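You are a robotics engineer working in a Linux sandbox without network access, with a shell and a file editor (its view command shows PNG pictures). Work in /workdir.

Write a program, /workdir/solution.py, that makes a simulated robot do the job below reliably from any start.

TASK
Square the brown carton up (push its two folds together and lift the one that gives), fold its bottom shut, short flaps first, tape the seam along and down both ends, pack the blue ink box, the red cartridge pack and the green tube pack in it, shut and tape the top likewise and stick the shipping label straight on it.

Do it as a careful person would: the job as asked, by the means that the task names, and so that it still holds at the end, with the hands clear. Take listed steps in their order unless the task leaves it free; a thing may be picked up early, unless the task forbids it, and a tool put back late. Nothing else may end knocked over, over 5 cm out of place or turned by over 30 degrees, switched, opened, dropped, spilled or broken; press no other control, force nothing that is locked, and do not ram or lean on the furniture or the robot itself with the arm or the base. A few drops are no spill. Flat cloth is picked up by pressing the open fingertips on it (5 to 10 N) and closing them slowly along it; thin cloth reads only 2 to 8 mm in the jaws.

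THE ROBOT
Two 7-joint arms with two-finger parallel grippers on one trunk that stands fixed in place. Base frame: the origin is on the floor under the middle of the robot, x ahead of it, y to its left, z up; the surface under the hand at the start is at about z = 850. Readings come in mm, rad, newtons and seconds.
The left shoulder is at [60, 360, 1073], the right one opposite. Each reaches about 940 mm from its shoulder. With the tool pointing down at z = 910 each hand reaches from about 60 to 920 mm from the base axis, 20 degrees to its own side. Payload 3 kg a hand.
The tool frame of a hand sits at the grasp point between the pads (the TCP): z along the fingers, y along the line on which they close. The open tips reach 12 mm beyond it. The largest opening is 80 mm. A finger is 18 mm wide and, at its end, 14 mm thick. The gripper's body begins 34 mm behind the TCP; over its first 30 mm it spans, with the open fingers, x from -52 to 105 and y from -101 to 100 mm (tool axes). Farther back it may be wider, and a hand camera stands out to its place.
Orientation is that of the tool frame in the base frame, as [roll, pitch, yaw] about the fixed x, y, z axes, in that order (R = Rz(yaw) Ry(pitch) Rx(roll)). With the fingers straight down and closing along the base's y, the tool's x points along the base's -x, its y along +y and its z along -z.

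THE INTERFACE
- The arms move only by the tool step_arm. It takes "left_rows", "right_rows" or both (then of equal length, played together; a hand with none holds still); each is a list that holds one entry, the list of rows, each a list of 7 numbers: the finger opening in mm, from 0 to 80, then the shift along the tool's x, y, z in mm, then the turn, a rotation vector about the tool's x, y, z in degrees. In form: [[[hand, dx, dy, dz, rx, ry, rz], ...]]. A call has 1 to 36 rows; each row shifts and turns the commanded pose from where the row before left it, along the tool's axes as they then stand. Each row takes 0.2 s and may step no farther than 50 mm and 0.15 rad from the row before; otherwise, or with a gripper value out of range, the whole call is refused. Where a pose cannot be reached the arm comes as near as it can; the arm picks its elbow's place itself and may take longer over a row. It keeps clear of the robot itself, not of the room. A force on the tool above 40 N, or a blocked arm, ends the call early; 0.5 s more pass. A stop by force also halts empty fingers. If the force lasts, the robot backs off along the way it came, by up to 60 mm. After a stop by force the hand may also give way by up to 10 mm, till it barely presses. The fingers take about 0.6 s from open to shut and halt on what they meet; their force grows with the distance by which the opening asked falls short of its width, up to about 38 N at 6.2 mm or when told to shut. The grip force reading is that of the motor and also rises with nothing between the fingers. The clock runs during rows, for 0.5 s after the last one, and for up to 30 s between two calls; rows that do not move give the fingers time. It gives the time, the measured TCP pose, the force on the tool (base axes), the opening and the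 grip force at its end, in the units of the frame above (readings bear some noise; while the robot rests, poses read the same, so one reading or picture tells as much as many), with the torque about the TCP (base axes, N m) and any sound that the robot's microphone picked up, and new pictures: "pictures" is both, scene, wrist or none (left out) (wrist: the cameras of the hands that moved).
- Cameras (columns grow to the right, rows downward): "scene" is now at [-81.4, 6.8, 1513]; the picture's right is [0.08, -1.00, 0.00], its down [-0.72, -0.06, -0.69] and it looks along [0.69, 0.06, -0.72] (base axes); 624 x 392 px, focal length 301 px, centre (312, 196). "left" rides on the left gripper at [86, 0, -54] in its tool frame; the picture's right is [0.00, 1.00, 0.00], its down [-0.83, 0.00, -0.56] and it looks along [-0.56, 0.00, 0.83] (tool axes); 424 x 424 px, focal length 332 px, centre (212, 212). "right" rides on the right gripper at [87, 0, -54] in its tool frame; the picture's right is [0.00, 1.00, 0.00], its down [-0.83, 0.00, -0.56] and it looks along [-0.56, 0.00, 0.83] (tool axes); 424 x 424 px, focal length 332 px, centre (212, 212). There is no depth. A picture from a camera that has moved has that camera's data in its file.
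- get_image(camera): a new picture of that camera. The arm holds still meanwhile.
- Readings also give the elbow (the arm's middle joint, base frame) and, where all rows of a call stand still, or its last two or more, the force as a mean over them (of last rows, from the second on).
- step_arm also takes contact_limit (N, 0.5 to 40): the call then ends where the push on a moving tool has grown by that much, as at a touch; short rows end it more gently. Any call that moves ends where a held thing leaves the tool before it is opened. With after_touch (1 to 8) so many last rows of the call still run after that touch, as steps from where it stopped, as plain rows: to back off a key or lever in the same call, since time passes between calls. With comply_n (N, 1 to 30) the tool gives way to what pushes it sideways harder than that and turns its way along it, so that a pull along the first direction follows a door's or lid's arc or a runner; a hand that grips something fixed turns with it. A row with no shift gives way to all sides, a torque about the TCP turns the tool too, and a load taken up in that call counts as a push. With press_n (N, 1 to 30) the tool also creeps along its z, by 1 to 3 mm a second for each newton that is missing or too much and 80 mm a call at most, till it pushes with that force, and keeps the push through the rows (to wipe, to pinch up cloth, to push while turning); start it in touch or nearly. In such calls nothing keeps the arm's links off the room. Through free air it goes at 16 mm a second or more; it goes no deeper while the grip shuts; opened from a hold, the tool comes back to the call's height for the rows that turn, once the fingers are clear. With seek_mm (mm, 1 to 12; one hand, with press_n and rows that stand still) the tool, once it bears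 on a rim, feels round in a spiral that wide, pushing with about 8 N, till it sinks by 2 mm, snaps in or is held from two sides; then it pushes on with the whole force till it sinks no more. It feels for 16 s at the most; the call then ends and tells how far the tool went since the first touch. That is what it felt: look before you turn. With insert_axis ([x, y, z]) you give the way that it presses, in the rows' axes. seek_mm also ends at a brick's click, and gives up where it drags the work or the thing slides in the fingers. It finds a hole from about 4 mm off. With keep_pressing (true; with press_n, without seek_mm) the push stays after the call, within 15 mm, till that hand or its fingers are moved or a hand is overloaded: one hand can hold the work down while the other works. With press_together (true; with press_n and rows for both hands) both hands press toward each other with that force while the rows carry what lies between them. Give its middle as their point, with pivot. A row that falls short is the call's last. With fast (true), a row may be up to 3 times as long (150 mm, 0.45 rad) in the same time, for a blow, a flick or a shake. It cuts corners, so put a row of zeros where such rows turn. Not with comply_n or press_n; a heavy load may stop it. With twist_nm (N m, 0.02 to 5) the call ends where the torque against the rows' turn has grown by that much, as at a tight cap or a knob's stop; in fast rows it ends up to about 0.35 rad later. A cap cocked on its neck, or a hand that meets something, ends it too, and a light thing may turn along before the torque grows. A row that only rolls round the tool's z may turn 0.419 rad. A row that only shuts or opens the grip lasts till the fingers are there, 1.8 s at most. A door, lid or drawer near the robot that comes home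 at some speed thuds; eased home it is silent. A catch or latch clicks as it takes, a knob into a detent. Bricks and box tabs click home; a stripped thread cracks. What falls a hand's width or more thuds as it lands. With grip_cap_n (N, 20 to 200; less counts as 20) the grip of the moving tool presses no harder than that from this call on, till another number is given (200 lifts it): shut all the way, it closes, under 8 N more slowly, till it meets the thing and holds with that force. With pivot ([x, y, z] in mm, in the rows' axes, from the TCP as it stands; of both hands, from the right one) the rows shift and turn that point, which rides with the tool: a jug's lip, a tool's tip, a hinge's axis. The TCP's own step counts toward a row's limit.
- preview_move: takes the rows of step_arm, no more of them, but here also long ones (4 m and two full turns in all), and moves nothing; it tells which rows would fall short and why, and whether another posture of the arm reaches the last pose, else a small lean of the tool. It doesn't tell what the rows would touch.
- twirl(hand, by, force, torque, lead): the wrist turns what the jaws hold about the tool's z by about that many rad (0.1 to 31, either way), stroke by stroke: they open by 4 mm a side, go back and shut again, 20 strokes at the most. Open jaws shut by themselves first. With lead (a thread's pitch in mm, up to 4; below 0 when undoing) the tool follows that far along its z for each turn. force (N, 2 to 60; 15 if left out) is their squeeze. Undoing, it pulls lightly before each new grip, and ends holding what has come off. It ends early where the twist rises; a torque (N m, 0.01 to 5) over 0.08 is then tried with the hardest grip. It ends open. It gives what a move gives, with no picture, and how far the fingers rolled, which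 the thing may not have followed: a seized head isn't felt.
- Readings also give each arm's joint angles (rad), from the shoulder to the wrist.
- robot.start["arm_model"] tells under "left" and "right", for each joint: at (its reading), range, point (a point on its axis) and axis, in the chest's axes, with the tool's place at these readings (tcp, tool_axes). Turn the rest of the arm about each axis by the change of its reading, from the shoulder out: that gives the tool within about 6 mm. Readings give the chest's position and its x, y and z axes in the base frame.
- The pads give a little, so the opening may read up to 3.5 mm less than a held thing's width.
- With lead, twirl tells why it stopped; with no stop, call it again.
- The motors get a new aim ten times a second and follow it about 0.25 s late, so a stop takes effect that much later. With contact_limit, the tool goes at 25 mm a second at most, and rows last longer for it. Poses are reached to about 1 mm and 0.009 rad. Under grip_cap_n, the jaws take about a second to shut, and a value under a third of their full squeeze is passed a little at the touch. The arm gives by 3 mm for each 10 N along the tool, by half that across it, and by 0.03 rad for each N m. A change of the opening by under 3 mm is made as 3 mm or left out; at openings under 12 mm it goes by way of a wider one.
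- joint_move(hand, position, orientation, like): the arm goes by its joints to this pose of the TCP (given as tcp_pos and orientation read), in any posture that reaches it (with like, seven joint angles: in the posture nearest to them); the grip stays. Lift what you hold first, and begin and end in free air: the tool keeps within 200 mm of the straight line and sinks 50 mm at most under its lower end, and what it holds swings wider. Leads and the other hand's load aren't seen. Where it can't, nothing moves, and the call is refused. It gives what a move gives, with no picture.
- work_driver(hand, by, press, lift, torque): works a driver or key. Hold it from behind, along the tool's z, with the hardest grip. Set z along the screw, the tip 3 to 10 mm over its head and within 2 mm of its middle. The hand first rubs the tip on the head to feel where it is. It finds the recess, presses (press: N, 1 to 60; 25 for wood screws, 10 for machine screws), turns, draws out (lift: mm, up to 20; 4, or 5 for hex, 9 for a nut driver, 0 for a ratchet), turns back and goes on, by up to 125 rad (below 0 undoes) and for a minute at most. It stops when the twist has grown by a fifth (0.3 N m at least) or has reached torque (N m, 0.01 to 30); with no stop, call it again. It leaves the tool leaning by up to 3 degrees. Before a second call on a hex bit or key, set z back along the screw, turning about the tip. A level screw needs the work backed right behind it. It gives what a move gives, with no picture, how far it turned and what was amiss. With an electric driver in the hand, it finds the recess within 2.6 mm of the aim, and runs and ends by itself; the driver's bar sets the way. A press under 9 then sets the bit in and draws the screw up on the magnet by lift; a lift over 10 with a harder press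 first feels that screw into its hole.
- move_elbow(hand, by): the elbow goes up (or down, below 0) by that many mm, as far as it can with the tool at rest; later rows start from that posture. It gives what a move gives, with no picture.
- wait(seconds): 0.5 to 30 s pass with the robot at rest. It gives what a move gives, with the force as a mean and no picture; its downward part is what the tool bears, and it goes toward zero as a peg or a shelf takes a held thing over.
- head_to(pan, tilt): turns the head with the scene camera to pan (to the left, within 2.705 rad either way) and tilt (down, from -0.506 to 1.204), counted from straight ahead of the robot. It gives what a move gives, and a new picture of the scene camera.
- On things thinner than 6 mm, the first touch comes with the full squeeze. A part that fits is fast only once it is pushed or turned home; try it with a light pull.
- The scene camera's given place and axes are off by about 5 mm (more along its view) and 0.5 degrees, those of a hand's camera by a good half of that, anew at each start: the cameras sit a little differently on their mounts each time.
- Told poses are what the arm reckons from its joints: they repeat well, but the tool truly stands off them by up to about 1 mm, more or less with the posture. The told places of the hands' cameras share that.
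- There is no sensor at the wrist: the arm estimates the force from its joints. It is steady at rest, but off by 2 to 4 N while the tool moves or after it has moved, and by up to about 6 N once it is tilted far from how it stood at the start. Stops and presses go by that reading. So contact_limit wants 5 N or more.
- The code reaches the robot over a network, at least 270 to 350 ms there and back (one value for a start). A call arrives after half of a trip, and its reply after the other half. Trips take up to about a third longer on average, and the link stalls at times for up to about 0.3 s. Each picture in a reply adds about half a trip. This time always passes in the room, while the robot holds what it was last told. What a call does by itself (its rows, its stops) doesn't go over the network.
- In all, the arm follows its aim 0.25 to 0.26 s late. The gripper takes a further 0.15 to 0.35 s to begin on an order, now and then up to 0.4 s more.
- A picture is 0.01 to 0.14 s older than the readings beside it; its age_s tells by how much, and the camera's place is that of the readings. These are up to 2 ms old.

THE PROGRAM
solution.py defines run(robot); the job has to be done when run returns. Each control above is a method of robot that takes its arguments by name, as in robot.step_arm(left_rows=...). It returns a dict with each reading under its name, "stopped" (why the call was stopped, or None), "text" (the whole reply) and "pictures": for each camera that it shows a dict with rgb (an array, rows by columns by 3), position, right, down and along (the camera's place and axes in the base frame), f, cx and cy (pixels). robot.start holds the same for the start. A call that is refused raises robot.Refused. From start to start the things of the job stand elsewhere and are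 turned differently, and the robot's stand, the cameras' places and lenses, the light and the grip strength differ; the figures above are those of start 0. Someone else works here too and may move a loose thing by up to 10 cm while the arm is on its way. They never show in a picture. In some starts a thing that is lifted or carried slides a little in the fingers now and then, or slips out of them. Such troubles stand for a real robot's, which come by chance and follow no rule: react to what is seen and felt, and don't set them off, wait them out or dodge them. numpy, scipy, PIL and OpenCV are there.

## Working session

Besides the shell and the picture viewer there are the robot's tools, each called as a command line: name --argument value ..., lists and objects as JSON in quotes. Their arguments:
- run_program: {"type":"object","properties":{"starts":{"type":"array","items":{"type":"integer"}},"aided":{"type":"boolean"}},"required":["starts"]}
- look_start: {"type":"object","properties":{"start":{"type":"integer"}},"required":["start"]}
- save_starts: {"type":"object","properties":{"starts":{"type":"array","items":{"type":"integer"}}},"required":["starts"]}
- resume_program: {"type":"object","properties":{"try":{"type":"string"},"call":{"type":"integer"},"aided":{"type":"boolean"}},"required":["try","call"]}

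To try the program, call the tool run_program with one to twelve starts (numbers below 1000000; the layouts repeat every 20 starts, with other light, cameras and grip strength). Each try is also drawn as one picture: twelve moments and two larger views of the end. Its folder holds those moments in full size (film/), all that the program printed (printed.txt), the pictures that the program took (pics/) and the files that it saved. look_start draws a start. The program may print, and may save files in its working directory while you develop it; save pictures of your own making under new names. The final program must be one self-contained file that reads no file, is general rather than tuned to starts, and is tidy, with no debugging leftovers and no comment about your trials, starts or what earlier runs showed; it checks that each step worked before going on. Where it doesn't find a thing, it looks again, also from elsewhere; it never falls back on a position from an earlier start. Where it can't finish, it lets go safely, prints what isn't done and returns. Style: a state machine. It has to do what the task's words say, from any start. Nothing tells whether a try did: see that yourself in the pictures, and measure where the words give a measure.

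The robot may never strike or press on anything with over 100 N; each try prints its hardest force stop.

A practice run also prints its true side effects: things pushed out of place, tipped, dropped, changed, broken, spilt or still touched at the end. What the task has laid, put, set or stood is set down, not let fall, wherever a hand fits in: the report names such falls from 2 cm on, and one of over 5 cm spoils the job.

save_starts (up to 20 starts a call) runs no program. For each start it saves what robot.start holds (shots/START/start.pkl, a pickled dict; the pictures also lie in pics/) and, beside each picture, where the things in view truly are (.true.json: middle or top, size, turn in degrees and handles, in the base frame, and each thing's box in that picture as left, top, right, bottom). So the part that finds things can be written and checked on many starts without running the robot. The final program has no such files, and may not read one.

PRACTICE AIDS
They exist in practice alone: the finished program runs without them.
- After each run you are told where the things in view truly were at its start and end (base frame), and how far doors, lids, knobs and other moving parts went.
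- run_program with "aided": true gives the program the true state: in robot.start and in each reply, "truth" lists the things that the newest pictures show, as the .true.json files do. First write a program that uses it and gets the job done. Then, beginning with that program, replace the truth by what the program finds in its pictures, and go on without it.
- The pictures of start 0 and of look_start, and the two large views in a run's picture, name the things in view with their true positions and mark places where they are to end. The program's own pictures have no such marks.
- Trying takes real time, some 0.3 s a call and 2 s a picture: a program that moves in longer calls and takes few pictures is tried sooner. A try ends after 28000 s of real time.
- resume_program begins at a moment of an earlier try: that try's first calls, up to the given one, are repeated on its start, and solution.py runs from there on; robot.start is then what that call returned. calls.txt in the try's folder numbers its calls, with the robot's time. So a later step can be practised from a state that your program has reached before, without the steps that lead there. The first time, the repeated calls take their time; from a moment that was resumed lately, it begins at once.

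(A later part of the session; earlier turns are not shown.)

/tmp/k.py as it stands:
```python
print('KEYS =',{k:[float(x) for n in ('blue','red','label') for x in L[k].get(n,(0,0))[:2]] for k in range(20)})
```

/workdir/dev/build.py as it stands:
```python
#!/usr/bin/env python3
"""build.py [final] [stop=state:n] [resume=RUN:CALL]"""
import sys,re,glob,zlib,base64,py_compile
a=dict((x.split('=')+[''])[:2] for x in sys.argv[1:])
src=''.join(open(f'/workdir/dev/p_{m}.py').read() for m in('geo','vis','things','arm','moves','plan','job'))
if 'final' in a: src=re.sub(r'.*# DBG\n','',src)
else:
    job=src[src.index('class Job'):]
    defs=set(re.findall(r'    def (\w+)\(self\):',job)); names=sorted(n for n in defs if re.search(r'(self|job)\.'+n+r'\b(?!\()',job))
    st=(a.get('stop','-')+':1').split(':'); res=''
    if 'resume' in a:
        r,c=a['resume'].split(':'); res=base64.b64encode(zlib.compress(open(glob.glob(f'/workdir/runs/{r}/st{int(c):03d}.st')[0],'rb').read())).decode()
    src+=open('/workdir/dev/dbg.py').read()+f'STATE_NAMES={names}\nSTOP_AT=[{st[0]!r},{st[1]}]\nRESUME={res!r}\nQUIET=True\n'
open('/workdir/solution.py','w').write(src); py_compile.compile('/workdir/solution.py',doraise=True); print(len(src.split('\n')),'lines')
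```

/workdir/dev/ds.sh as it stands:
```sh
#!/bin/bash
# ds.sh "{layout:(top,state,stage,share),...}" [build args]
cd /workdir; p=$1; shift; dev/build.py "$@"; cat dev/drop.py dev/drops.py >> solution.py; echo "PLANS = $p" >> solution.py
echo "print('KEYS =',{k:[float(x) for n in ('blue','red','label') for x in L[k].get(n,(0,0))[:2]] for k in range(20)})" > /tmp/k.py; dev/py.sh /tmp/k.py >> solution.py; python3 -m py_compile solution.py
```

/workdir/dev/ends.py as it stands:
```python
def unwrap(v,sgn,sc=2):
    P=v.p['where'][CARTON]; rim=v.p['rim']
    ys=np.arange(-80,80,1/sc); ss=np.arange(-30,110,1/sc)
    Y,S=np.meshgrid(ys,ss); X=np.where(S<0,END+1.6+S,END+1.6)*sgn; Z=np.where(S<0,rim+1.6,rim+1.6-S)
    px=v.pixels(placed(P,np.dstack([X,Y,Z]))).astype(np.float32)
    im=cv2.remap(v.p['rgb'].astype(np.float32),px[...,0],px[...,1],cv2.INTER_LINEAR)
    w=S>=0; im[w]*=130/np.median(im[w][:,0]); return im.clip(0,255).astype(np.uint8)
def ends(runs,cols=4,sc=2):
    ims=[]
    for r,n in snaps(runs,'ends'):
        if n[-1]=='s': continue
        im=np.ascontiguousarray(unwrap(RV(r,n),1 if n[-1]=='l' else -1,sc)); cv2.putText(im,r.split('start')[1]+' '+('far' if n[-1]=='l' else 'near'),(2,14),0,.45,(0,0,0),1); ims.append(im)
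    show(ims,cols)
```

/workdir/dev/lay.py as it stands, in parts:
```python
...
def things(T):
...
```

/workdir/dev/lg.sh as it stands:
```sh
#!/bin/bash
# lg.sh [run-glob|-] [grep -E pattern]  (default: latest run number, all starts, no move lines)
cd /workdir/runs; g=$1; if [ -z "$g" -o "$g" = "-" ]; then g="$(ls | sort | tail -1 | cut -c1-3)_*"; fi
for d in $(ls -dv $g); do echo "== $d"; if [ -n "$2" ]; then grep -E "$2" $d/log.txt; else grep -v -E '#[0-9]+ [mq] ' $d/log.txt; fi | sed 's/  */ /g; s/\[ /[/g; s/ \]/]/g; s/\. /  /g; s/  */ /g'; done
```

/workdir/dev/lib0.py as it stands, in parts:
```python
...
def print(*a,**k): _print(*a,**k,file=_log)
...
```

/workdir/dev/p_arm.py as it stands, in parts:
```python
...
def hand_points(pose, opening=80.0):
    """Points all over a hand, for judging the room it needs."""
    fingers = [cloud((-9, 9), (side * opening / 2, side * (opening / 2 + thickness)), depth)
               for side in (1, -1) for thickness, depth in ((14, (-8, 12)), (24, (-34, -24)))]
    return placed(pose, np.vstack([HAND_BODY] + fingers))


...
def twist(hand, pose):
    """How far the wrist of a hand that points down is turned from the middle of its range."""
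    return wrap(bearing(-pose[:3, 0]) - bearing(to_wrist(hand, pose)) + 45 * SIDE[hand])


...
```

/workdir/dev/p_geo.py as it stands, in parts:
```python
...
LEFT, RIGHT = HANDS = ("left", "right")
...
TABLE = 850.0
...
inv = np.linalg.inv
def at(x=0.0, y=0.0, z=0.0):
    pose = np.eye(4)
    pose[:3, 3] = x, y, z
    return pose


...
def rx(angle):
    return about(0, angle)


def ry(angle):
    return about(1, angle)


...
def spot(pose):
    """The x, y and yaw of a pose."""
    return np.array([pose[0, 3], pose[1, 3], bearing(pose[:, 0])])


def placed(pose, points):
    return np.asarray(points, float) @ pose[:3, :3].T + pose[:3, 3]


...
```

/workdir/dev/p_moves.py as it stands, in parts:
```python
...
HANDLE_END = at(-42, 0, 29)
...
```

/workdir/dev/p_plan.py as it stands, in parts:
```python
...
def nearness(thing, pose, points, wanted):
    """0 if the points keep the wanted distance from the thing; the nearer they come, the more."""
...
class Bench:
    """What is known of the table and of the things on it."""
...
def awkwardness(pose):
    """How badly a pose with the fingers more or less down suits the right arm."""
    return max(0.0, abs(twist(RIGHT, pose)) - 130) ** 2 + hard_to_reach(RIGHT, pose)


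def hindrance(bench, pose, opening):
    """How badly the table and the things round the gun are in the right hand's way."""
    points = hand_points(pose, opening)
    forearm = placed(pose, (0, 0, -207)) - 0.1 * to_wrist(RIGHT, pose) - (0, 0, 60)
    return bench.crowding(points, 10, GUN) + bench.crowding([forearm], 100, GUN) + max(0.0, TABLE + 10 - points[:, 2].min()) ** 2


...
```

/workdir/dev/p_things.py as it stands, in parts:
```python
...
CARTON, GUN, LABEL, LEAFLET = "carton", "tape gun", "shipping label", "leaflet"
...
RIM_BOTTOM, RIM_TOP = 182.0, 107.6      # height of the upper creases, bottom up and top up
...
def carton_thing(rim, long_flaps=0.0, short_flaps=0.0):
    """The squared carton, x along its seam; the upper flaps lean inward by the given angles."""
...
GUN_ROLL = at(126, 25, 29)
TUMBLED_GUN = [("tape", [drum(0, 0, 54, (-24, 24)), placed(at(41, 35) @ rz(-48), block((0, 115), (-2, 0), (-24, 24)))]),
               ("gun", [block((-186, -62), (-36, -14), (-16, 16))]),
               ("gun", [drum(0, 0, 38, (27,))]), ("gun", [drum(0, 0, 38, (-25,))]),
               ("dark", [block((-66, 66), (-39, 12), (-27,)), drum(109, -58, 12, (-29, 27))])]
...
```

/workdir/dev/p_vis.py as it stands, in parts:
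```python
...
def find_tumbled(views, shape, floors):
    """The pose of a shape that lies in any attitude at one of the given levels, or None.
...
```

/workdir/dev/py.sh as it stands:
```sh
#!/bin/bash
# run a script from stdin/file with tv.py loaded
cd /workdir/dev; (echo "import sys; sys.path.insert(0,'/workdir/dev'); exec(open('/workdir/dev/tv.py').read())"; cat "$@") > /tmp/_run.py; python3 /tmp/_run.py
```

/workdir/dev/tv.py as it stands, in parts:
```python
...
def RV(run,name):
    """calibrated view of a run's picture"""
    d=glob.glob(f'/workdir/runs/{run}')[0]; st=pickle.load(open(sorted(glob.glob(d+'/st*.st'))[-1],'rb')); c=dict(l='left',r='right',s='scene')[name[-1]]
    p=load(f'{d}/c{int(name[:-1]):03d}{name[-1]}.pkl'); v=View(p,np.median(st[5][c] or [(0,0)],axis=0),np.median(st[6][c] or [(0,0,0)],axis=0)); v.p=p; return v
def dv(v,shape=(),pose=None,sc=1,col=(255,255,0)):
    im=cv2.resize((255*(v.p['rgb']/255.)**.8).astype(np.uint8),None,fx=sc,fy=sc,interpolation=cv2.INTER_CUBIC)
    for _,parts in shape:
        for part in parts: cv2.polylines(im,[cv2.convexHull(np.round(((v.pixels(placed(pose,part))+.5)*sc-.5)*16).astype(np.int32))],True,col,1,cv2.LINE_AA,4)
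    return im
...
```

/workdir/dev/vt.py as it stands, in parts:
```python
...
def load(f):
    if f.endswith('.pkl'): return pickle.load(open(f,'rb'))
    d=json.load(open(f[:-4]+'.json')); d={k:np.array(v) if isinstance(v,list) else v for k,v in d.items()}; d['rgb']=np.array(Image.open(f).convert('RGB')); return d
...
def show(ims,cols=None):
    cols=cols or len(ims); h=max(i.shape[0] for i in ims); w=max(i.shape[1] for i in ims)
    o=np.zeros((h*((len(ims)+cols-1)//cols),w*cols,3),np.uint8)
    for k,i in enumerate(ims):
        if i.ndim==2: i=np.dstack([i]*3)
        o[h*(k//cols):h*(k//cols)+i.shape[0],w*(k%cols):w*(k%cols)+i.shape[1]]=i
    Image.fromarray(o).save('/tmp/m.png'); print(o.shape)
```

View /workdir/runs/081_start60/film.png

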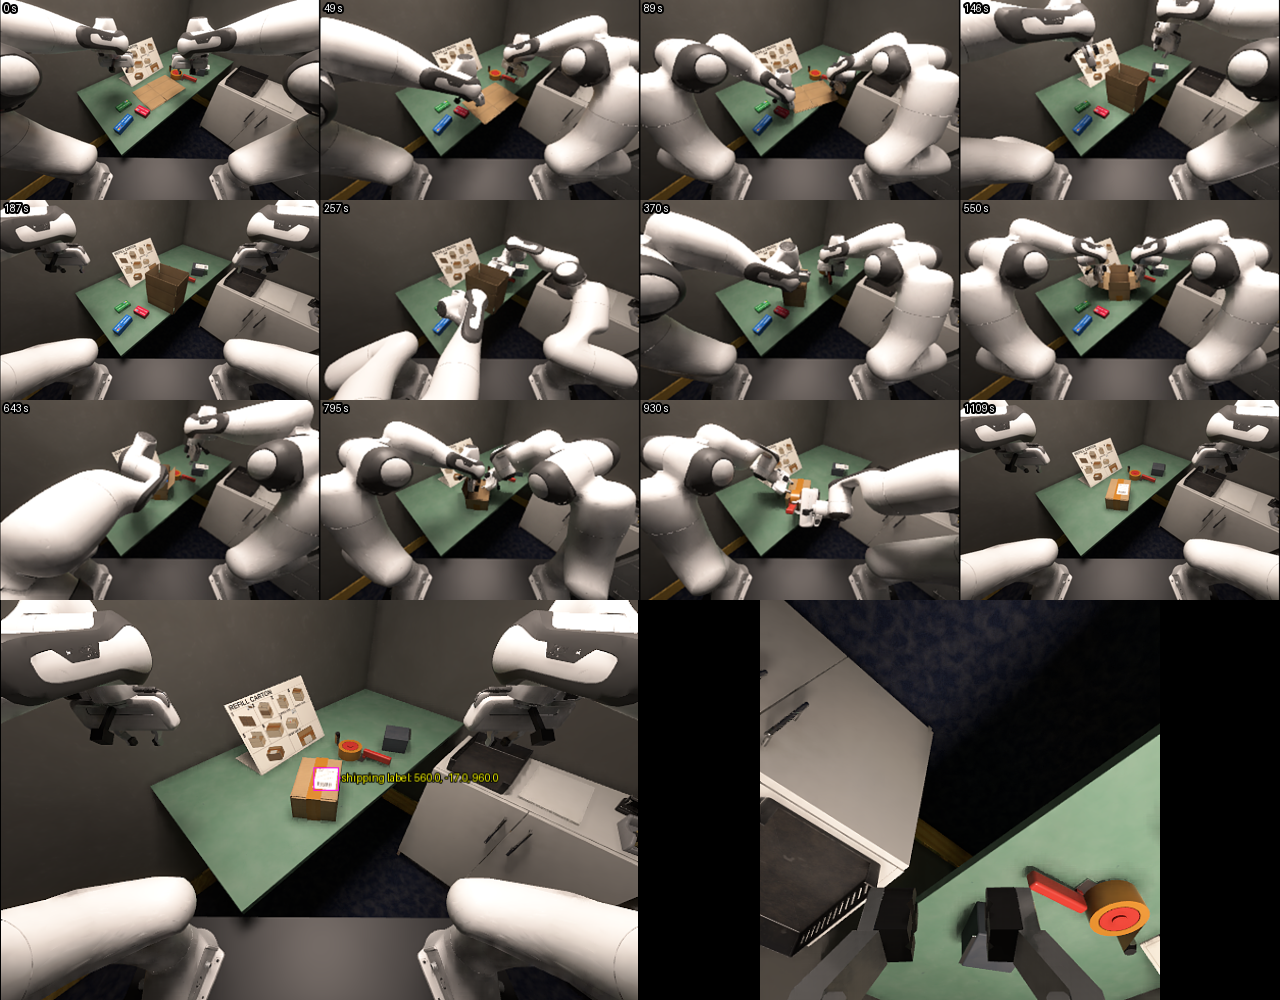

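View /workdir/runs/081_start63/film.png

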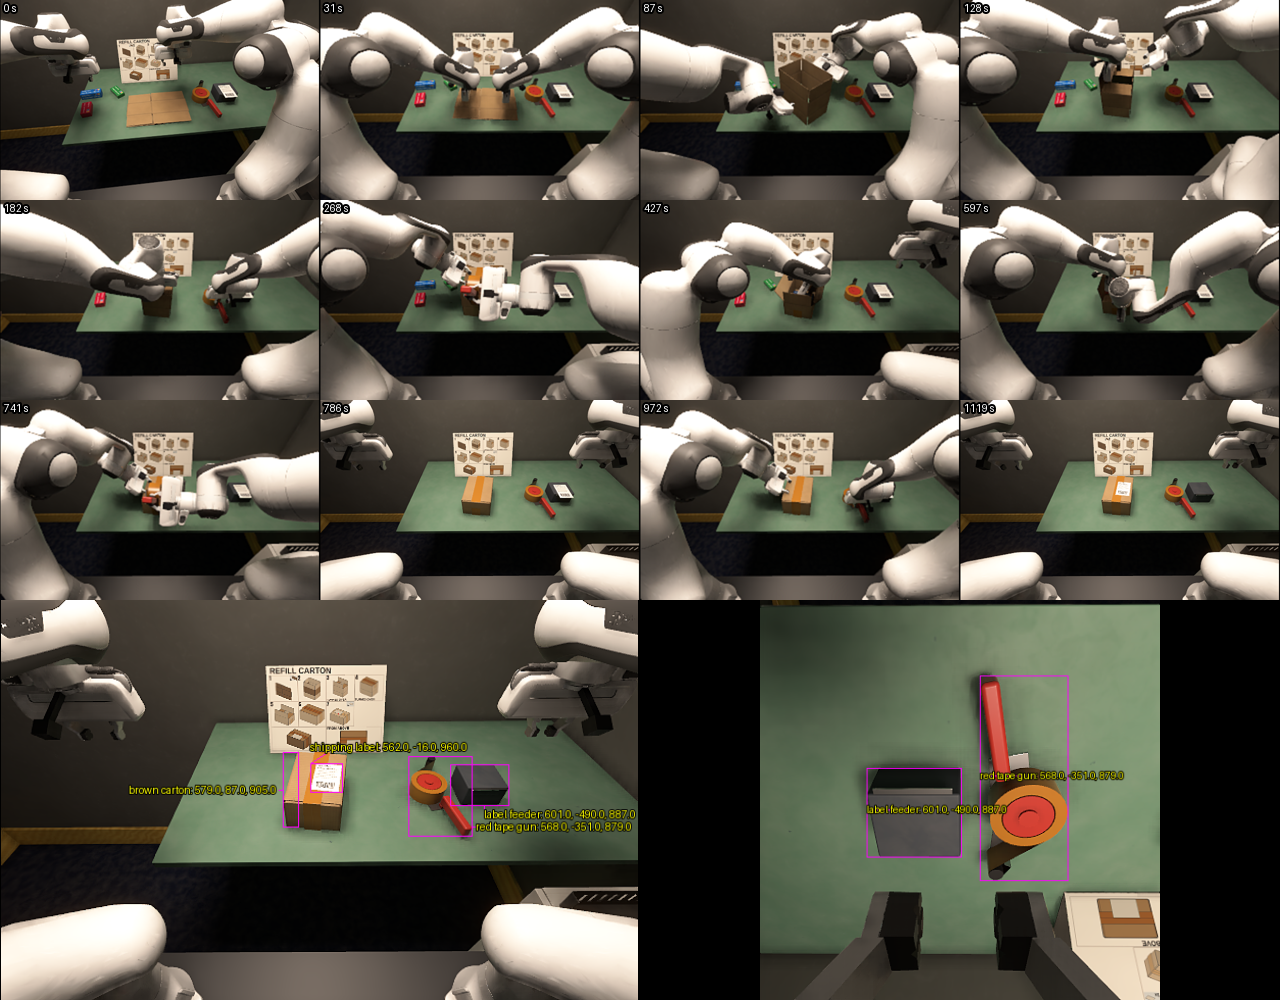

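```bash
cd /workdir; cat dev/dbg.py; cat dev/tv.py; awk '{printf "%s:%s:%s ", $1,$2,substr($4,1,4)}' runs/081_start63/calls.txt | fold -w 4000 | tail -c 3600; ls runs/081_start63/pics | tr '\n' ' '
```

```text
# ======================= DEV ONLY
import pickle, base64, zlib, traceback, time
from PIL import Image
np.set_printoptions(precision=1, suppress=True, linewidth=200)
_log = open('log.txt', 'a', buffering=1)
def log(*a): print(*a, file=_log)
class Spy:
    def __init__(s, r): s.r = r; s.start = r.start; s.Refused = r.Refused; s.n = 0; s.truth = {}; s.last = r.start; s.clock = r.start.get('clock', 0)
    def __getattr__(s, name):
        def f(**k):
            if name == 'step_arm' and PROBE and not k.pop('_p', 0):
                n = max(len(v[0]) for a, v in k.items() if a.endswith('_rows'))
                for i in range(0, n, PROBE):
                    o = f(**{a: [v[0][i:i+PROBE]] if a.endswith('_rows') else v for a, v in k.items()}, _p=1)
                    p = s.get_image(camera='scene'); log(f'  #{s.n} P{i}/{n}', true_spot(s, CARTON, 0), tstate(p), *(np.round(o[h+'_force']).astype(int) for h in HANDS))
                    if o['stopped'] or 'short by' in o['text']: break
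                return o
            o = getattr(s.r, name)(**k); s.n += 1; s.last = o; s.clock = o.get('clock', s.clock)
            for t in o.get('truth') or []: s.truth[t['name']] = t
            for l in o['text'].split('\n'):
                if not l.startswith(('clock','left_','right_','chest','head pan','left joints allow','right joints allow','taken','stopped: None')) and l.strip(): log(f'  #{s.n} T', l[:170])
            if name in('step_arm','joint_move'):
                hs = [h for h in HANDS if h+'_rows' in k or k.get('hand') == h]
                log(f'  #{s.n} m', ' | '.join(f"{h[0]}{np.array(o[h+'_tcp_pos'])} F{np.array(o[h+'_force'])} g{o[h+'_finger_gap']}" for h in hs))
                log(f'  #{s.n} q', ' | '.join(f"{h[0]}{np.round(o[h+'_joint angles'],2).tolist()}" for h in hs))
            for c, p in (o.get('pictures') or {}).items():
                if name == 'get_image':
                    Image.fromarray(p['rgb']).save(f'c{s.n:03d}{c[0]}.png'); pickle.dump(dict(p, truth=o.get('truth'), tcp={h: JOB.arms.pose(h) for h in HANDS}, where=dict(JOB.bench.where), grip=JOB.grip, rim=JOB.rim), open(f'c{s.n:03d}{c[0]}.pkl', 'wb'))
            return o
        return f
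def tstate(o):
    s = ''
    for t in o.get('truth') or []:
        n = t['name']
        if 'now' in t: s += ''.join(w[0] for w in n.split()[2:]) + f"={t['now']:.0f} " if abs(t['now']) > .5 else ''
    return s
def true_spot(spy, name, flat):
    T = spy.truth
    try:
        if name == CARTON:
            b = T['brown carton back wall']; l = T['brown carton left wall']
            if flat:
                d = np.array(l['centre'][:2]) - b['pivot'][:2]; ey = d/np.linalg.norm(d)
                return np.r_[(np.array(l['centre'][:2])-110*ey+b['pivot'][:2]+185*ey+b['centre'][:2]+75*ey)/3, np.degrees(np.arctan2(-d[0], d[1]))]
            r = T['brown carton right wall']; return np.r_[np.add(l['centre'][:2], r['centre'][:2])/2, wrap(bearing(np.subtract(l['centre'], r['centre'])), 180)]
        if name == GUN: g = T['red tape gun']; return np.r_[g['handles'][0][:2], g['yaw']]
        return np.r_[T[name]['centre'][:2], T[name]['yaw'] + (90 if name == LABEL else 0)]
    except KeyError: return None
def instrument(job, spy):
    def wrapm(name):
        f = getattr(Job, name)
        def g(self, *a, **k):
            top = name in STATE_NAMES
            if top:
                log(f'{name.upper()} #{spy.n} t{spy.clock:.0f}')
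                st = {k_: v for k_, v in self.__dict__.items() if k_ not in ('arms', 'cameras', 'bench') and not callable(v)}; st['_retry'] = getattr(self.retry, '__name__', 'look_around')
                pickle.dump((name, spy.n, st, self.arms.aim, self.arms.opening, self.cameras.casts, self.cameras.offsets, {n: tuple(t) for n, t in self.bench.things.items()}, self.bench.where, self.bench.table), open(f'st{spy.n:03d}.st', 'wb'))
                if name == STOP_AT[0]:
                    STOP_AT[1] -= 1
                    if STOP_AT[1] <= 0: raise SystemExit
            try: r = f(self, *a, **k)
            except Trouble as e:
                if top: log('TROUBLE', name, str(e)[:150]); spy.get_image(camera='scene'); log('  S', tstate(spy.last))
                raise
            if name == 'sight':
                t = true_spot(spy, a[0], self.bench.things[CARTON].solids[0][2] > 120); e = ''
                if t is not None: e = spot(r) - t; e[2] = wrap(e[2], 180)
                log(f'  #{spy.n} sight', a[0], spot(r), 'err', e, 'fit', np.round(np.multiply(self.matches, 100)).astype(int), self.bench.things[a[0]].angle, tstate(spy.last) if a[0] == CARTON else '')
            return r
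        g.__name__ = name; g.__doc__ = f.__doc__; setattr(Job, name, g)
    for n in STATE_NAMES + ['sight']: wrapm(n)
    for n in [n for n in globals() if n.startswith('place_for')]:
        def mk(f, n=n):
            def g(*a):
                t = time.time(); r = f(*a); log('  ', n, spot(r), f'{time.time()-t:.1f}s'); return r
            return g
        globals()[n] = mk(globals()[n])
def run(robot):
    global SPY, JOB
    SPY = spy = Spy(robot); JOB = job = Job(spy); instrument(job, spy); first = 'look_around'
    if RESUME:
        first, spy.n, st, job.arms.aim, job.arms.opening, job.cameras.casts, job.cameras.offsets, th, job.bench.where, job.bench.table = pickle.loads(zlib.decompress(base64.b64decode(RESUME)))
        job.__dict__.update(st); job.retry = getattr(job, st.get('_retry', first)); job.bench.things = {n: THINGS[n] if n != CARTON or t[1][0][2] > 120 else rebuilt(t) for n, t in th.items()}
    try: job.run(getattr(job, first))
    except (SystemExit, Trouble): pass
    except Exception: log(traceback.format_exc()[-700:])
    log(f'END #{spy.n} t{spy.clock:.0f}')
    

def probe(n):
    global PROBE
    PROBE = n
PROBE = 0

def rebuilt(t):
    rim = t[1][0][-1] - FLAP; rim = RIM_BOTTOM if rim > 150 else RIM_TOP
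    return SPREAD_CARTON if t[1][0][3] > 100 else carton_thing(rim) if max(p[:, 2].max() for p in t[0][0][1]) > rim + 30 else carton_thing(rim, 90, 90)

def snap(tag, *cams):
    for c in cams: JOB.cameras.look(c); log(f'  #{SPY.n} q snap {tag} {SPY.n}{c[0]}')

def gun_truth():
    p = SPY.get_image(camera='right'); g = {t['name']: t for t in p.get('truth') or []}.get('red tape gun')
    if not g: return None
    h, c = placed(inv(JOB.arms.pose(RIGHT)), [g['handles'][0], g['centre']]); d = c - h
    return np.r_[h[[0, 2]], np.degrees(np.arctan2(d[2], -d[0]))]
import time,pickle,glob,os
from lay import L,things
for f in('p_geo','p_vis','p_things'):
    if os.path.exists(f'/workdir/dev/{f}.py'): exec(open(f'/workdir/dev/{f}.py').read())
from vt import load,show
np.set_printoptions(precision=1,suppress=True,linewidth=170)
def draw(p,shape,pose,sc=1,col=(255,255,0)):
    v=View(p); im=cv2.resize((255*(p['rgb']/255.)**.7).astype(np.uint8),None,fx=sc,fy=sc,interpolation=cv2.INTER_CUBIC)
    for _,parts in shape:
        for part in parts: cv2.polylines(im,[cv2.convexHull(np.round(((v.pixels(placed(pose,part))+.5)*sc-.5)*16).astype(np.int32))],True,col,1,cv2.LINE_AA,4)
    return im
def classes(v):
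    o=np.zeros(v.light.shape+(3,),np.uint8)
    for k,c in dict(table=(0,90,60),card=(180,130,80),tape=(255,160,0),gun=(255,60,0),red=(200,0,120),green=(0,255,0),blue=(0,80,255),white=(255,255,255)).items(): o[v.masks[k]]=c
    return o
def err(pose,true,period=360):
    e=spot(inv(on_table(*true))@pose); e[2]=wrap(e[2],period); return e
def stat(n,E):
    E=np.array(E); print(f'{n:14s} n={len(E)} mean',E.mean(0),'sd',E.std(0),'max',np.abs(E[:,:3]).max(0),'min',np.round(E[:,3:].min(0),2))
CAMP=np.array([86.5,0,-54.]); CAMR=np.column_stack([[0,1,0],[-.826,0,-.5635],[-.5635,0,.826]])
def tool(p):
    A=np.column_stack([p['right'],p['down'],p['along']]); R=Rotation.from_matrix(A@CAMR.T).as_matrix(); T=np.eye(4); T[:3,:3]=R; T[:3,3]=p['position']-R@CAMP; return T
_C={}
def V(k,n,cal=True):
    cam='s' if n=='scene' else 'l' if n in('flatl','blue','red','green','parkl') else 'r'
    if (k,cam) not in _C:
        ns=dict(s=['scene'],l=['parkl','flatl','blue'],r=['parkr','flatr','gun'])[cam]; vs=[View(load(L[k]['dir']+f'/{m}.pkl')) for m in ns]
        _C[k,cam]=(vs[0].cast(),np.zeros(3) if cam=='s' else np.median([o for o in(v.offset() for v in vs) if o is not None],axis=0))
    return View(load(L[k]['dir']+f'/{n}.pkl'),_C[k,cam][0],_C[k,cam][1]*cal)
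KS=[k for k in L if os.path.exists(L[k]['dir']+'/flatl.pkl')]
def RV(run,name):
    """calibrated view of a run's picture"""
    d=glob.glob(f'/workdir/runs/{run}')[0]; st=pickle.load(open(sorted(glob.glob(d+'/st*.st'))[-1],'rb')); c=dict(l='left',r='right',s='scene')[name[-1]]
    p=load(f'{d}/c{int(name[:-1]):03d}{name[-1]}.pkl'); v=View(p,np.median(st[5][c] or [(0,0)],axis=0),np.median(st[6][c] or [(0,0,0)],axis=0)); v.p=p; return v
def dv(v,shape=(),pose=None,sc=1,col=(255,255,0)):
    im=cv2.resize((255*(v.p['rgb']/255.)**.8).astype(np.uint8),None,fx=sc,fy=sc,interpolation=cv2.INTER_CUBIC)
    for _,parts in shape:
        for part in parts: cv2.polylines(im,[cv2.convexHull(np.round(((v.pixels(placed(pose,part))+.5)*sc-.5)*16).astype(np.int32))],True,col,1,cv2.LINE_AA,4)
    return im
def snaps(runs,tag,cam=None):
    """[(run, name)] of the pictures with that tag"""
    o=[]
    for d in sorted(sum((glob.glob(f'/workdir/runs/{g}') for g in runs.split()),[])):
        for l in open(d+'/log.txt'):
            w=l.split()
            if w[2:4]==['snap',tag] and (cam is None or w[4][-1]==cam): o.append((d.split('/')[-1],w[4]))
    return o
def TR(v): return {t['name']:t for t in v.p['truth'] or []}
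def gun_truth(p):
    """handle's place in the tool frame and the droop angle"""
    g={t['name']:t for t in p['truth']}.get('red tape gun')
    if not g: return np.full(3,np.nan)
    h,c=placed(inv(p['tcp']['right']),[g['handles'][0],g['centre']]); d=c-h
    return np.r_[h[[0,2]],np.degrees(np.arctan2(d[2],-d[0]))]
exec(open('/workdir/dev/ends.py').read())
p 208:528.4:step 209:531.9:step 210:534.4:step 211:534.8:get_ 212:536.3:step 213:538.8:join 214:543.3:step 215:543.6:get_ 216:544.1:get_ 217:547.0:step 218:550.2:step 219:552.1:step 220:555.2:step 221:555.5:get_ 222:556.0:get_ 223:560.5:step 224:563.3:step 225:567.0:step 226:568.8:step 227:570.8:step 228:572.1:step 229:573.4:step 230:576.8:join 231:579.7:join 232:584.2:step 233:584.5:get_ 234:585.1:get_ 235:588.9:step 236:590.6:step 237:596.9:step 238:599.2:step 239:600.7:step 240:603.5:step 241:610.0:step 242:612.1:step 243:614.5:step 244:621.0:step 245:625.0:step 246:629.5:step 247:631.2:step 248:634.4:step 249:634.8:get_ 250:636.6:step 251:639.6:join 252:642.6:step 253:642.9:get_ 254:645.0:step 255:647.7:step 256:649.6:step 257:653.1:step 258:654.8:step 259:657.2:step 260:657.5:get_ 261:659.6:step 262:662.2:step 263:663.9:step 264:666.1:step 265:668.2:step 266:668.6:get_ 267:673.7:step 268:674.2:get_ 269:676.8:step 270:679.3:step 271:680.6:step 272:682.3:step 273:683.8:step 274:685.7:step 275:687.3:step 276:691.4:step 277:692.7:
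step 278:694.0:step 279:695.2:step 280:696.5:step 281:697.7:step 282:703.0:step 283:704.5:step 284:709.7:step 285:712.0:step 286:720.0:step 287:728.1:step 288:730.4:step 289:732.2:step 290:733.9:step 291:735.5:step 292:737.2:step 293:739.1:step 294:740.5:wait 295:743.0:step 296:751.0:step 297:753.6:step 298:756.0:step 299:758.5:step 300:761.0:step 301:761.3:get_ 302:762.9:step 303:765.5:step 304:767.7:step 305:770.7:step 306:772.4:step 307:774.9:step 308:775.3:get_ 309:777.4:step 310:779.4:step 311:782.7:join 312:784.2:join 313:785.6:head 314:786.1:get_ 315:794.1:step 316:794.5:get_ 317:795.0:get_ 318:797.7:step 319:798.1:get_ 320:798.7:get_ 321:800.4:step 322:801.5:step 323:804.4:join 324:806.9:join 325:811.5:step 326:811.9:get_ 327:812.5:get_ 328:815.1:step 329:821.6:step 330:823.9:step 331:830.3:step 332:834.4:step 333:838.9:step 334:840.5:step 335:843.5:step 336:843.9:get_ 337:845.7:step 338:848.4:join 339:851.2:step 340:851.5:get_ 341:853.1:step 342:855.8:step 343:857.9:step 344:861.4:step 345:863.0:step 346:865.5:step 347:866.0:get_ 348:868.0:step 349:870.6:step 350:872.7:step 351:875.0:step 352:877.0:step 353:877.4:get_ 354:882.4:step 355:882.8:get_ 356:885.4:step 357:887.9:step 358:889.1:step 359:890.8:step 360:892.3:step 361:894.2:step 362:896.0:step 363:900.0:step 364:901.2:step 365:902.5:step 366:903.8:step 367:905.1:step 368:906.5:step 369:907.7:step 370:913.0:step 371:914.5:step 372:919.8:step 373:922.0:step 374:930.0:step 375:938.2:step 376:940.5:step 377:942.1:step 378:943.8:step 379:945.2:step 380:946.9:step 381:948.6:step 382:950.2:step 383:952.7:step 384:955.1:step 385:958.0:step 386:965.4:step 387:968.2:step 388:970.4:step 389:972.0:step 390:974.6:step 391:974.9:get_ 392:977.0:step 393:979.7:step 394:981.6:step 395:984.9:step 396:986.6:step 397:989.0:step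 398:989.6:get_ 399:992.5:step 400:994.4:step 401:997.8:join 402:999.5:join 403:1004.6:step 404:1005.0:get_ 405:1005.6:get_ 406:1008.4:step 407:1008.7:get_ 408:1009.3:get_ 409:1010.8:step 410:1013.6:join 411:1018.2:step 412:1018.5:get_ 413:1020.5:step 414:1024.5:join 415:1027.6:step 416:1031.1:step 417:1032.8:step 418:1037.4:step 419:1040.0:step 420:1040.3:get_ 421:1048.9:join 422:1054.0:step 423:1056.5:step 424:1058.0:step 425:1064.5:step 426:1067.0:step 427:1070.0:step 428:1072.2:step 429:1077.7:step 430:1081.2:step 431:1082.7:step 432:1084.4:step 433:1087.8:join 434:1092.9:join 435:1097.9:step 436:1098.3:get_ 437:1100.5:step 438:1104.3:step 439:1105.3:step 440:1109.3:step 441:1110.3:step 442:1114.2:step 443:1115.9:step 444:1119.1:join 000_left.json 000_left.png 000_right.json 000_right.png 000_scene.json 000_scene.png 006_scene.json 006_scene.png 007_scene.json 007_scene.png 010_left.json 010_left.png 011_right.json 011_right.png 019_left.json 019_left.png 020_right.json 020_right.png 023_left.json 023_left.png 024_right.json 024_right.png 031_right.json 031_right.png 040_left.json 040_left.png 042_right.json 042_right.png 055_left.json 055_left.png 056_right.json 056_right.png 077_right.json 077_right.png 082_right.json 082_right.png 090_right.json 090_right.png 097_right.json 097_right.png 100_right.json 100_right.png 144_right.json 144_right.png 152_right.json 152_right.png 159_left.json 159_left.png 160_right.json 160_right.png 162_left.json 162_left.png 163_right.json 163_right.png 176_left.json 176_left.png 177_right.json 177_right.png 182_left.json 182_left.png 183_right.json 183_right.png 190_left.json 190_left.png 196_right.json 196_right.png 215_left.json 215_left.png 217_left.json 217_left.png 224_right.json 224_right.png 234_left.json 234_left.png 236_left.json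 236_left.png 243_right.json 243_right.png 253_left.json 253_left.png 257_left.json 257_left.png 258_right.json 258_right.png 263_left.json 263_left.png 264_right.json 264_right.png 276_left.json 276_left.png 277_right.json 277_right.png 294_right.json 294_right.png 298_right.json 298_right.png 305_right.json 305_right.png 312_right.json 312_right.png 314_right.json 314_right.png 349_right.json 349_right.png 356_right.json 356_right.png 362_scene.json 362_scene.png 363_scene.json 363_scene.png 365_left.json 365_left.png 366_right.json 366_right.png 368_left.json 368_left.png 369_right.json 369_right.png 375_left.json 375_left.png 376_right.json 376_right.png 386_right.json 386_right.png 390_right.json 390_right.png 397_right.json 397_right.png 404_right.json 404_right.png 406_right.json 406_right.png 444_right.json 444_right.png 451_right.json 451_right.png 457_left.json 457_left.png 458_right.json 458_right.png 460_left.json 460_left.png 461_right.json 461_right.png 465_right.json 465_right.png 474_right.json 474_right.png 491_right.json 491_right.png 
```

```bash
cd /workdir; cat dev/drop.py dev/drops.py; dev/lg.sh '079_start55' 'NOTE|TROUBLE|AGAIN|FETCH|sight carton' | tail -40 | cut -c1-200
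```

```text
# practice only: open the fingers part of the way through a move with the gun
def drop_at(self, stage, share):
    arms = self.arms; plain = arms.rows; count = [0]
    def rows(paths, step, turn):
        r = plain(paths, step, turn)
        if RIGHT in r and self.gun_rest is not None and self.holds_gun():
            count[0] += 1
            if count[0] == stage:
                n = max(1, int(len(r[RIGHT]) * share)); del arms.rows
                part = r[RIGHT][:n] + [[50.0] + row[1:] for row in (r[RIGHT][n:n + 3] + [[0] * 7] * 3)[:4]]
                for i in range(0, len(part), 36): arms.call('step_arm', right_rows=[part[i:i + 36]])
                arms.aim[RIGHT] = arms.pose(RIGHT); arms.grip(RIGHT, 0)
                log('NOTE dropped', stage, share, arms.gap(RIGHT), SPY.n)
                raise Trouble('dropped')
        return r
    arms.rows = rows
def gun_log():
    g = {t['name']: t for t in SPY.get_image(camera='scene').get('truth') or []}.get('red tape gun')
    log('NOTE truth', SPY.n, g and (g['centre'], g['handles'][0], g['yaw'], g['tilt'])); return g

# practice only: whole job with one deliberate release of the gun, chosen by layout
def _hook(name):
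    plain = getattr(Job, name)
    def g(self):
        plan = self.__dict__.get('plan')
        if plan and plan[0] == (self.rim == RIM_TOP) and plan[1] == name:
            self.plan = None; drop_at(self, *plan[2:])
        return plain(self)
    g.__name__ = name; setattr(Job, name, g)
for _n in ('take_gun', 'tape', 'return_gun'): _hook(_n)
_look = Job.look_around
def look_around(self):
    r = _look(self)
    if 'plan' not in self.__dict__:
        p = np.r_[spot(self.bench.where[BLUE])[:2], spot(self.bench.where[RED])[:2], spot(self.bench.where[LABEL])[:2]]
        k = min(KEYS, key=lambda k: np.abs(p - KEYS[k]).sum()); self.plan = PLANS.get(k); log('NOTE layout', k, self.plan)
    return r
Job.look_around = look_around
 #44 sight carton [474.8 -18.1 41.8] err [-0.7 0.9 0.2] fit [96 96] 0.0 bw=92 lw=88 rw=88 
 #54 sight carton [479 70.2 -3.6] err [-1.5 0.7 0.2] fit [96 98] 0.0 bw=93 rw=87 lw=87 
 #69 sight carton [472.2 67.6 -3.6] err [0.2 -2.9 -1.3] fit [96] 90 rbf=90 rw=90 fbf=90 bbf=90 bw=90 lbf=90 lw=90 
 NOTE gun 26.6 [55.9 2.7 -0.2] [0 0 -1.4]
NOTE dropped 3 0.65 0.0 82
TROUBLE take_gun dropped
AGAIN dropped
FETCH_GUN #90 t229
 #93 sight carton [471.1 72.7 -3.3] err [-0.9 0.7 -0.7] fit [93 96] 51 fbf=51 bbf=51 bw=90 lbf=87 rbf=87 lw=90 rw=90 ftf=1 
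 NOTE tumbled 102 [655.9 -99 883.1] [-0.9 0.1 0.3] [-0.1 -1 -0.2] [[659.0, -103.0, 882.0]]
 NOTE grip [0 -0 -1.] [695.7 -102.2 871.9] [-0 0.2 -1.] -71 0 1655
 NOTE touch [529.3 -84.7 969.2] [0 0 -1.] -15 [0, 0, 0, 0, 0]
TROUBLE fetch_gun stopped in row 4 (right hand): the force on the tool changed by as much as was asked; the commanded pose now lies on the row's line, as far along as t
AGAIN stopped in row 4 (right hand): the force on the tool changed by as much as was asked; the commanded pose now lies on the row's line, as far along as the tool got
FETCH_GUN #110 t279
 #113 sight carton [470.2 72.8 -1.6] err [-1.8 0.8 0.9] fit [93 96] 51 bbf=51 fbf=51 bw=90 rbf=87 lbf=87 rw=90 lw=90 ftf=1 
 NOTE tumbled 122 [655.4 -99 883.2] [-0.9 0.1 0.3] [-0.1 -1 -0.2] [[659.0, -103.0, 882.0]]
 NOTE grip [0 -0 -1.] [695.1 -102.2 871.6] [-0 0.2 -1.] -70 1 1651
 NOTE touch [528.9 -84.7 970.6] [0 0 -1.] -15 [0, 0, 0, 0, 0]
AGAIN the tape gun did not lie ready
FETCH_GUN #131 t339
 #134 sight carton [470.6 72.2 -2.] err [-1.4 0.2 0.5] fit [94 96] 51 bbf=51 fbf=51 bw=90 rbf=87 lbf=87 rw=90 lw=90 ftf=1 
 NOTE tumbled 143 [658.5 -315.4 885.2] [-0.9 0 0.3] [-0.1 -1 -0.2] [[665.0, -318.0, 885.0]]
 NOTE grip [0 -0 -1.] [698.4 -316.8 873.7] [-0 0.3 -1.] -49 1 1932
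 NOTE touch [531.6 -306 972.9] [0 0 -1.] -52 [0, 0, 0, 0, 0]
AGAIN the tape gun did not lie ready
FETCH_GUN #152 t393
 #155 sight carton [470.6 72.2 -2.3] err [-1.4 0.2 0.3] fit [94 96] 51 fbf=51 bbf=51 bw=90 rbf=87 lbf=87 rw=90 lw=90 ftf=1 
 NOTE tumbled 164 [662.1 -320.3 888.8] [-1 0.1 0.3] [-0.1 -1 -0.2] [[668.0, -323.0, 888.0]]
 NOTE grip [0 -0 -1.] [702.1 -323.9 878.2] [-0 0.2 -1.] -52 1 1060
 NOTE touch [535.5 -304.2 973.4] [0 0 -1.] -52 [0, 0, 0, 0, 0]
AGAIN the tape gun did not lie ready
FETCH_GUN #173 t448
 #176 sight carton [470.3 71.9 -2.5] err [-1.7 -0.1 0.1] fit [93 96] 51 bbf=51 fbf=51 bw=90 rbf=87 lbf=87 rw=90 lw=90 ftf=1 
 NOTE tumbled 185 [663.3 -321.6 886.1] [-0.9 0.1 0.3] [-0.2 -0.9 -0.3] [[671.0, -324.0, 882.0]]
 NOTE grip [0 -0 -1.] [702.5 -326.9 873.7] [-0 0.3 -1.] -54 2 2027
 NOTE touch [538.6 -298.5 977.3] [0 0 -1.] -52 [0, 0, 0, 0, 0]
AGAIN the tape gun did not lie ready
 #197 sight carton [470.2 72.2 -1.9] err [-1.8 0.2 0.6] fit [94 97] 51 fbf=51 bbf=51 bw=90 rbf=87 lbf=87 rw=90 lw=90 ftf=1 
AGAIN the seam is not taped
```

```bash
cd /workdir; cat > /tmp/a.py <<'E'
for f in('p_arm','p_moves','p_plan'): exec(open(f'/workdir/dev/{f}.py').read())
def log(*a): print(*a)
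st=pickle.load(open('/workdir/runs/079_start55/st173.st','rb'))
b=Bench(); b.where=st[8]; b.table=st[9]; b.things[CARTON]=carton_thing(RIM_BOTTOM,51,90)
for n,p in b.where.items(): print(n,spot(p))
print(sorted(os.path.basename(f) for f in glob.glob('/workdir/runs/079_start55/c1[78]*.png')))
vs=[RV('079_start55',n) for n in ('179s','181r','183r','185r')]
roll=find_tumbled(vs,TUMBLED_GUN,(TABLE,)); gun=roll@inv(GUN_ROLL); print(gun)
ends = [HANDLE_END @ rx(face) for face in (0, 90, 180, 270)]
for i,end in enumerate(ends):
  for angle in range(-15,196,15):
    p=gun @ end @ ry(angle) @ at(z=-2)
    if p[2,2]>-0.3: continue
    pts=hand_points(p,80)
    fr=np.linalg.norm(placed(inv(gun @ GUN_ROLL), hand_points(p)), axis=1).min()
    print(i,angle,p[:3,2].round(2),round(twist(RIGHT,p)),round(awkwardness(p)),{n:round(nearness(b.things[n],q,pts,10)) for n,q in b.where.items() if n!=GUN and nearness(b.things[n],q,pts,10)},round(pts[:,2].min()),round(fr), round(hindrance(b,p,80)))
show([dv(v,TUMBLED_GUN,roll) for v in vs[1:]]+[dv(vs[0])[:, 100:524]],4) if 0 else None
ims=[cv2.resize(dv(v,TUMBLED_GUN,roll),(424,424)) for v in vs]
cv2.imwrite('/tmp/m.png',np.hstack(ims)[...,::-1])
E
dev/py.sh /tmp/a.py
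```

```text
blue ink box [418.8 239.1  65.8]
carton [470.6  72.2  -2.3]
green tube pack [622.5 269.4   9.9]
leaflet [ 719.1 -166.5   -0.8]
red cartridge pack [654.3 134.5  62.1]
shipping label [ 487.5 -611.7  -19.1]
tape gun [ 666.4 -292.4  175.5]
['c173s.png', 'c175l.png', 'c176r.png', 'c179s.png', 'c181r.png', 'c183r.png', 'c185r.png', 'c189s.png']
[[  -0.9   -0.3   -0.2  671.7]
 [   0.1    0.4   -0.9 -295.7]
 [   0.3   -0.9   -0.4  897.7]
 [   0.     0.     0.     1. ]]
0 -15 [ 0.  -0.9 -0.5] -57 0 {'leaflet': 3027} 796 59 7503
0 0 [-0.2 -0.9 -0.4] -70 0 {'leaflet': 12460} 791 82 23035
1 135 [-0.8  0.4 -0.4] 163 9111 {'leaflet': 19392} 797 161 40040
1 150 [-0.7  0.4 -0.6] 149 1796 {'leaflet': 13355} 821 162 24632
1 165 [-0.5  0.5 -0.8] 139 119 {'leaflet': 7897} 840 155 13701
1 180 [-0.3  0.4 -0.9] 132 6 {'leaflet': 5362} 841 137 6809
1 195 [-0.   0.4 -0.9] 126 0 {'leaflet': 2978} 842 120 3286
2 180 [-0.2 -0.9 -0.4] 110 0 {'leaflet': 22767} 791 125 33342
2 195 [ 0.  -0.9 -0.5] 123 0 {'leaflet': 17099} 796 111 21575
3 -15 [-0.   0.4 -0.9] -54 0 {'leaflet': 1440} 842 72 1748
3 0 [-0.3  0.4 -0.9] -48 0 {'leaflet': 4500} 841 99 5947
3 15 [-0.5  0.5 -0.8] -41 30 {'leaflet': 7137} 840 130 12941
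3 30 [-0.7  0.4 -0.6] -31 1449 {'leaflet': 12771} 840 160 22941
3 45 [-0.8  0.4 -0.4] -17 8009 {'leaflet': 17876} 831 161 35433
```

```bash
cd /workdir; grep -B3 -h 'TROUBLE.*held thing left' runs/*/log.txt | grep -E 'TROUBLE' | cut -c1-70 | sort | uniq -c
```

```text
      1 TROUBLE fetch_gun stopped in row 14 (right hand): the held thing left 
      1 TROUBLE fetch_gun stopped in row 30 (right hand): the held thing left 
      1 TROUBLE fetch_gun stopped in row 33 (right hand): the held thing left 
      1 TROUBLE return_gun stopped in row 19 (right hand): the held thing left
      1 TROUBLE return_gun stopped in row 5 (right hand): the held thing left 
      1 TROUBLE stow_pack stopped in row 1 (left hand): the held thing left th
      1 TROUBLE take_gun stopped in row 23 (right hand): the held thing left t
      1 TROUBLE take_gun stopped in row 4 (right hand): the held thing left th
      2 TROUBLE take_gun stopped in row 6 (right hand): the held thing left th
      1 TROUBLE take_gun stopped in row 7 (right hand): the held thing left th
      3 TROUBLE take_pack stopped in row 5 (left hand): the held thing left th
      1 TROUBLE take_pack stopped in row 6 (left hand): the held thing left th
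      3 TROUBLE take_pack stopped in row 7 (left hand): the held thing left th
      1 TROUBLE tape stopped in row 3 (right hand): the held thing left the to
      1 TROUBLE tape stopped in row 7 (right hand): the held thing left the to
```

```bash
cd /workdir
dev/ds.sh "{4:(1,'take_gun',3,0.5),15:(0,'take_gun',3,0.65),13:(1,'take_gun',3,0.95),6:(0,'return_gun',1,0.3),10:(1,'tape',1,0.7)}"
```

```text
1784 lines
```

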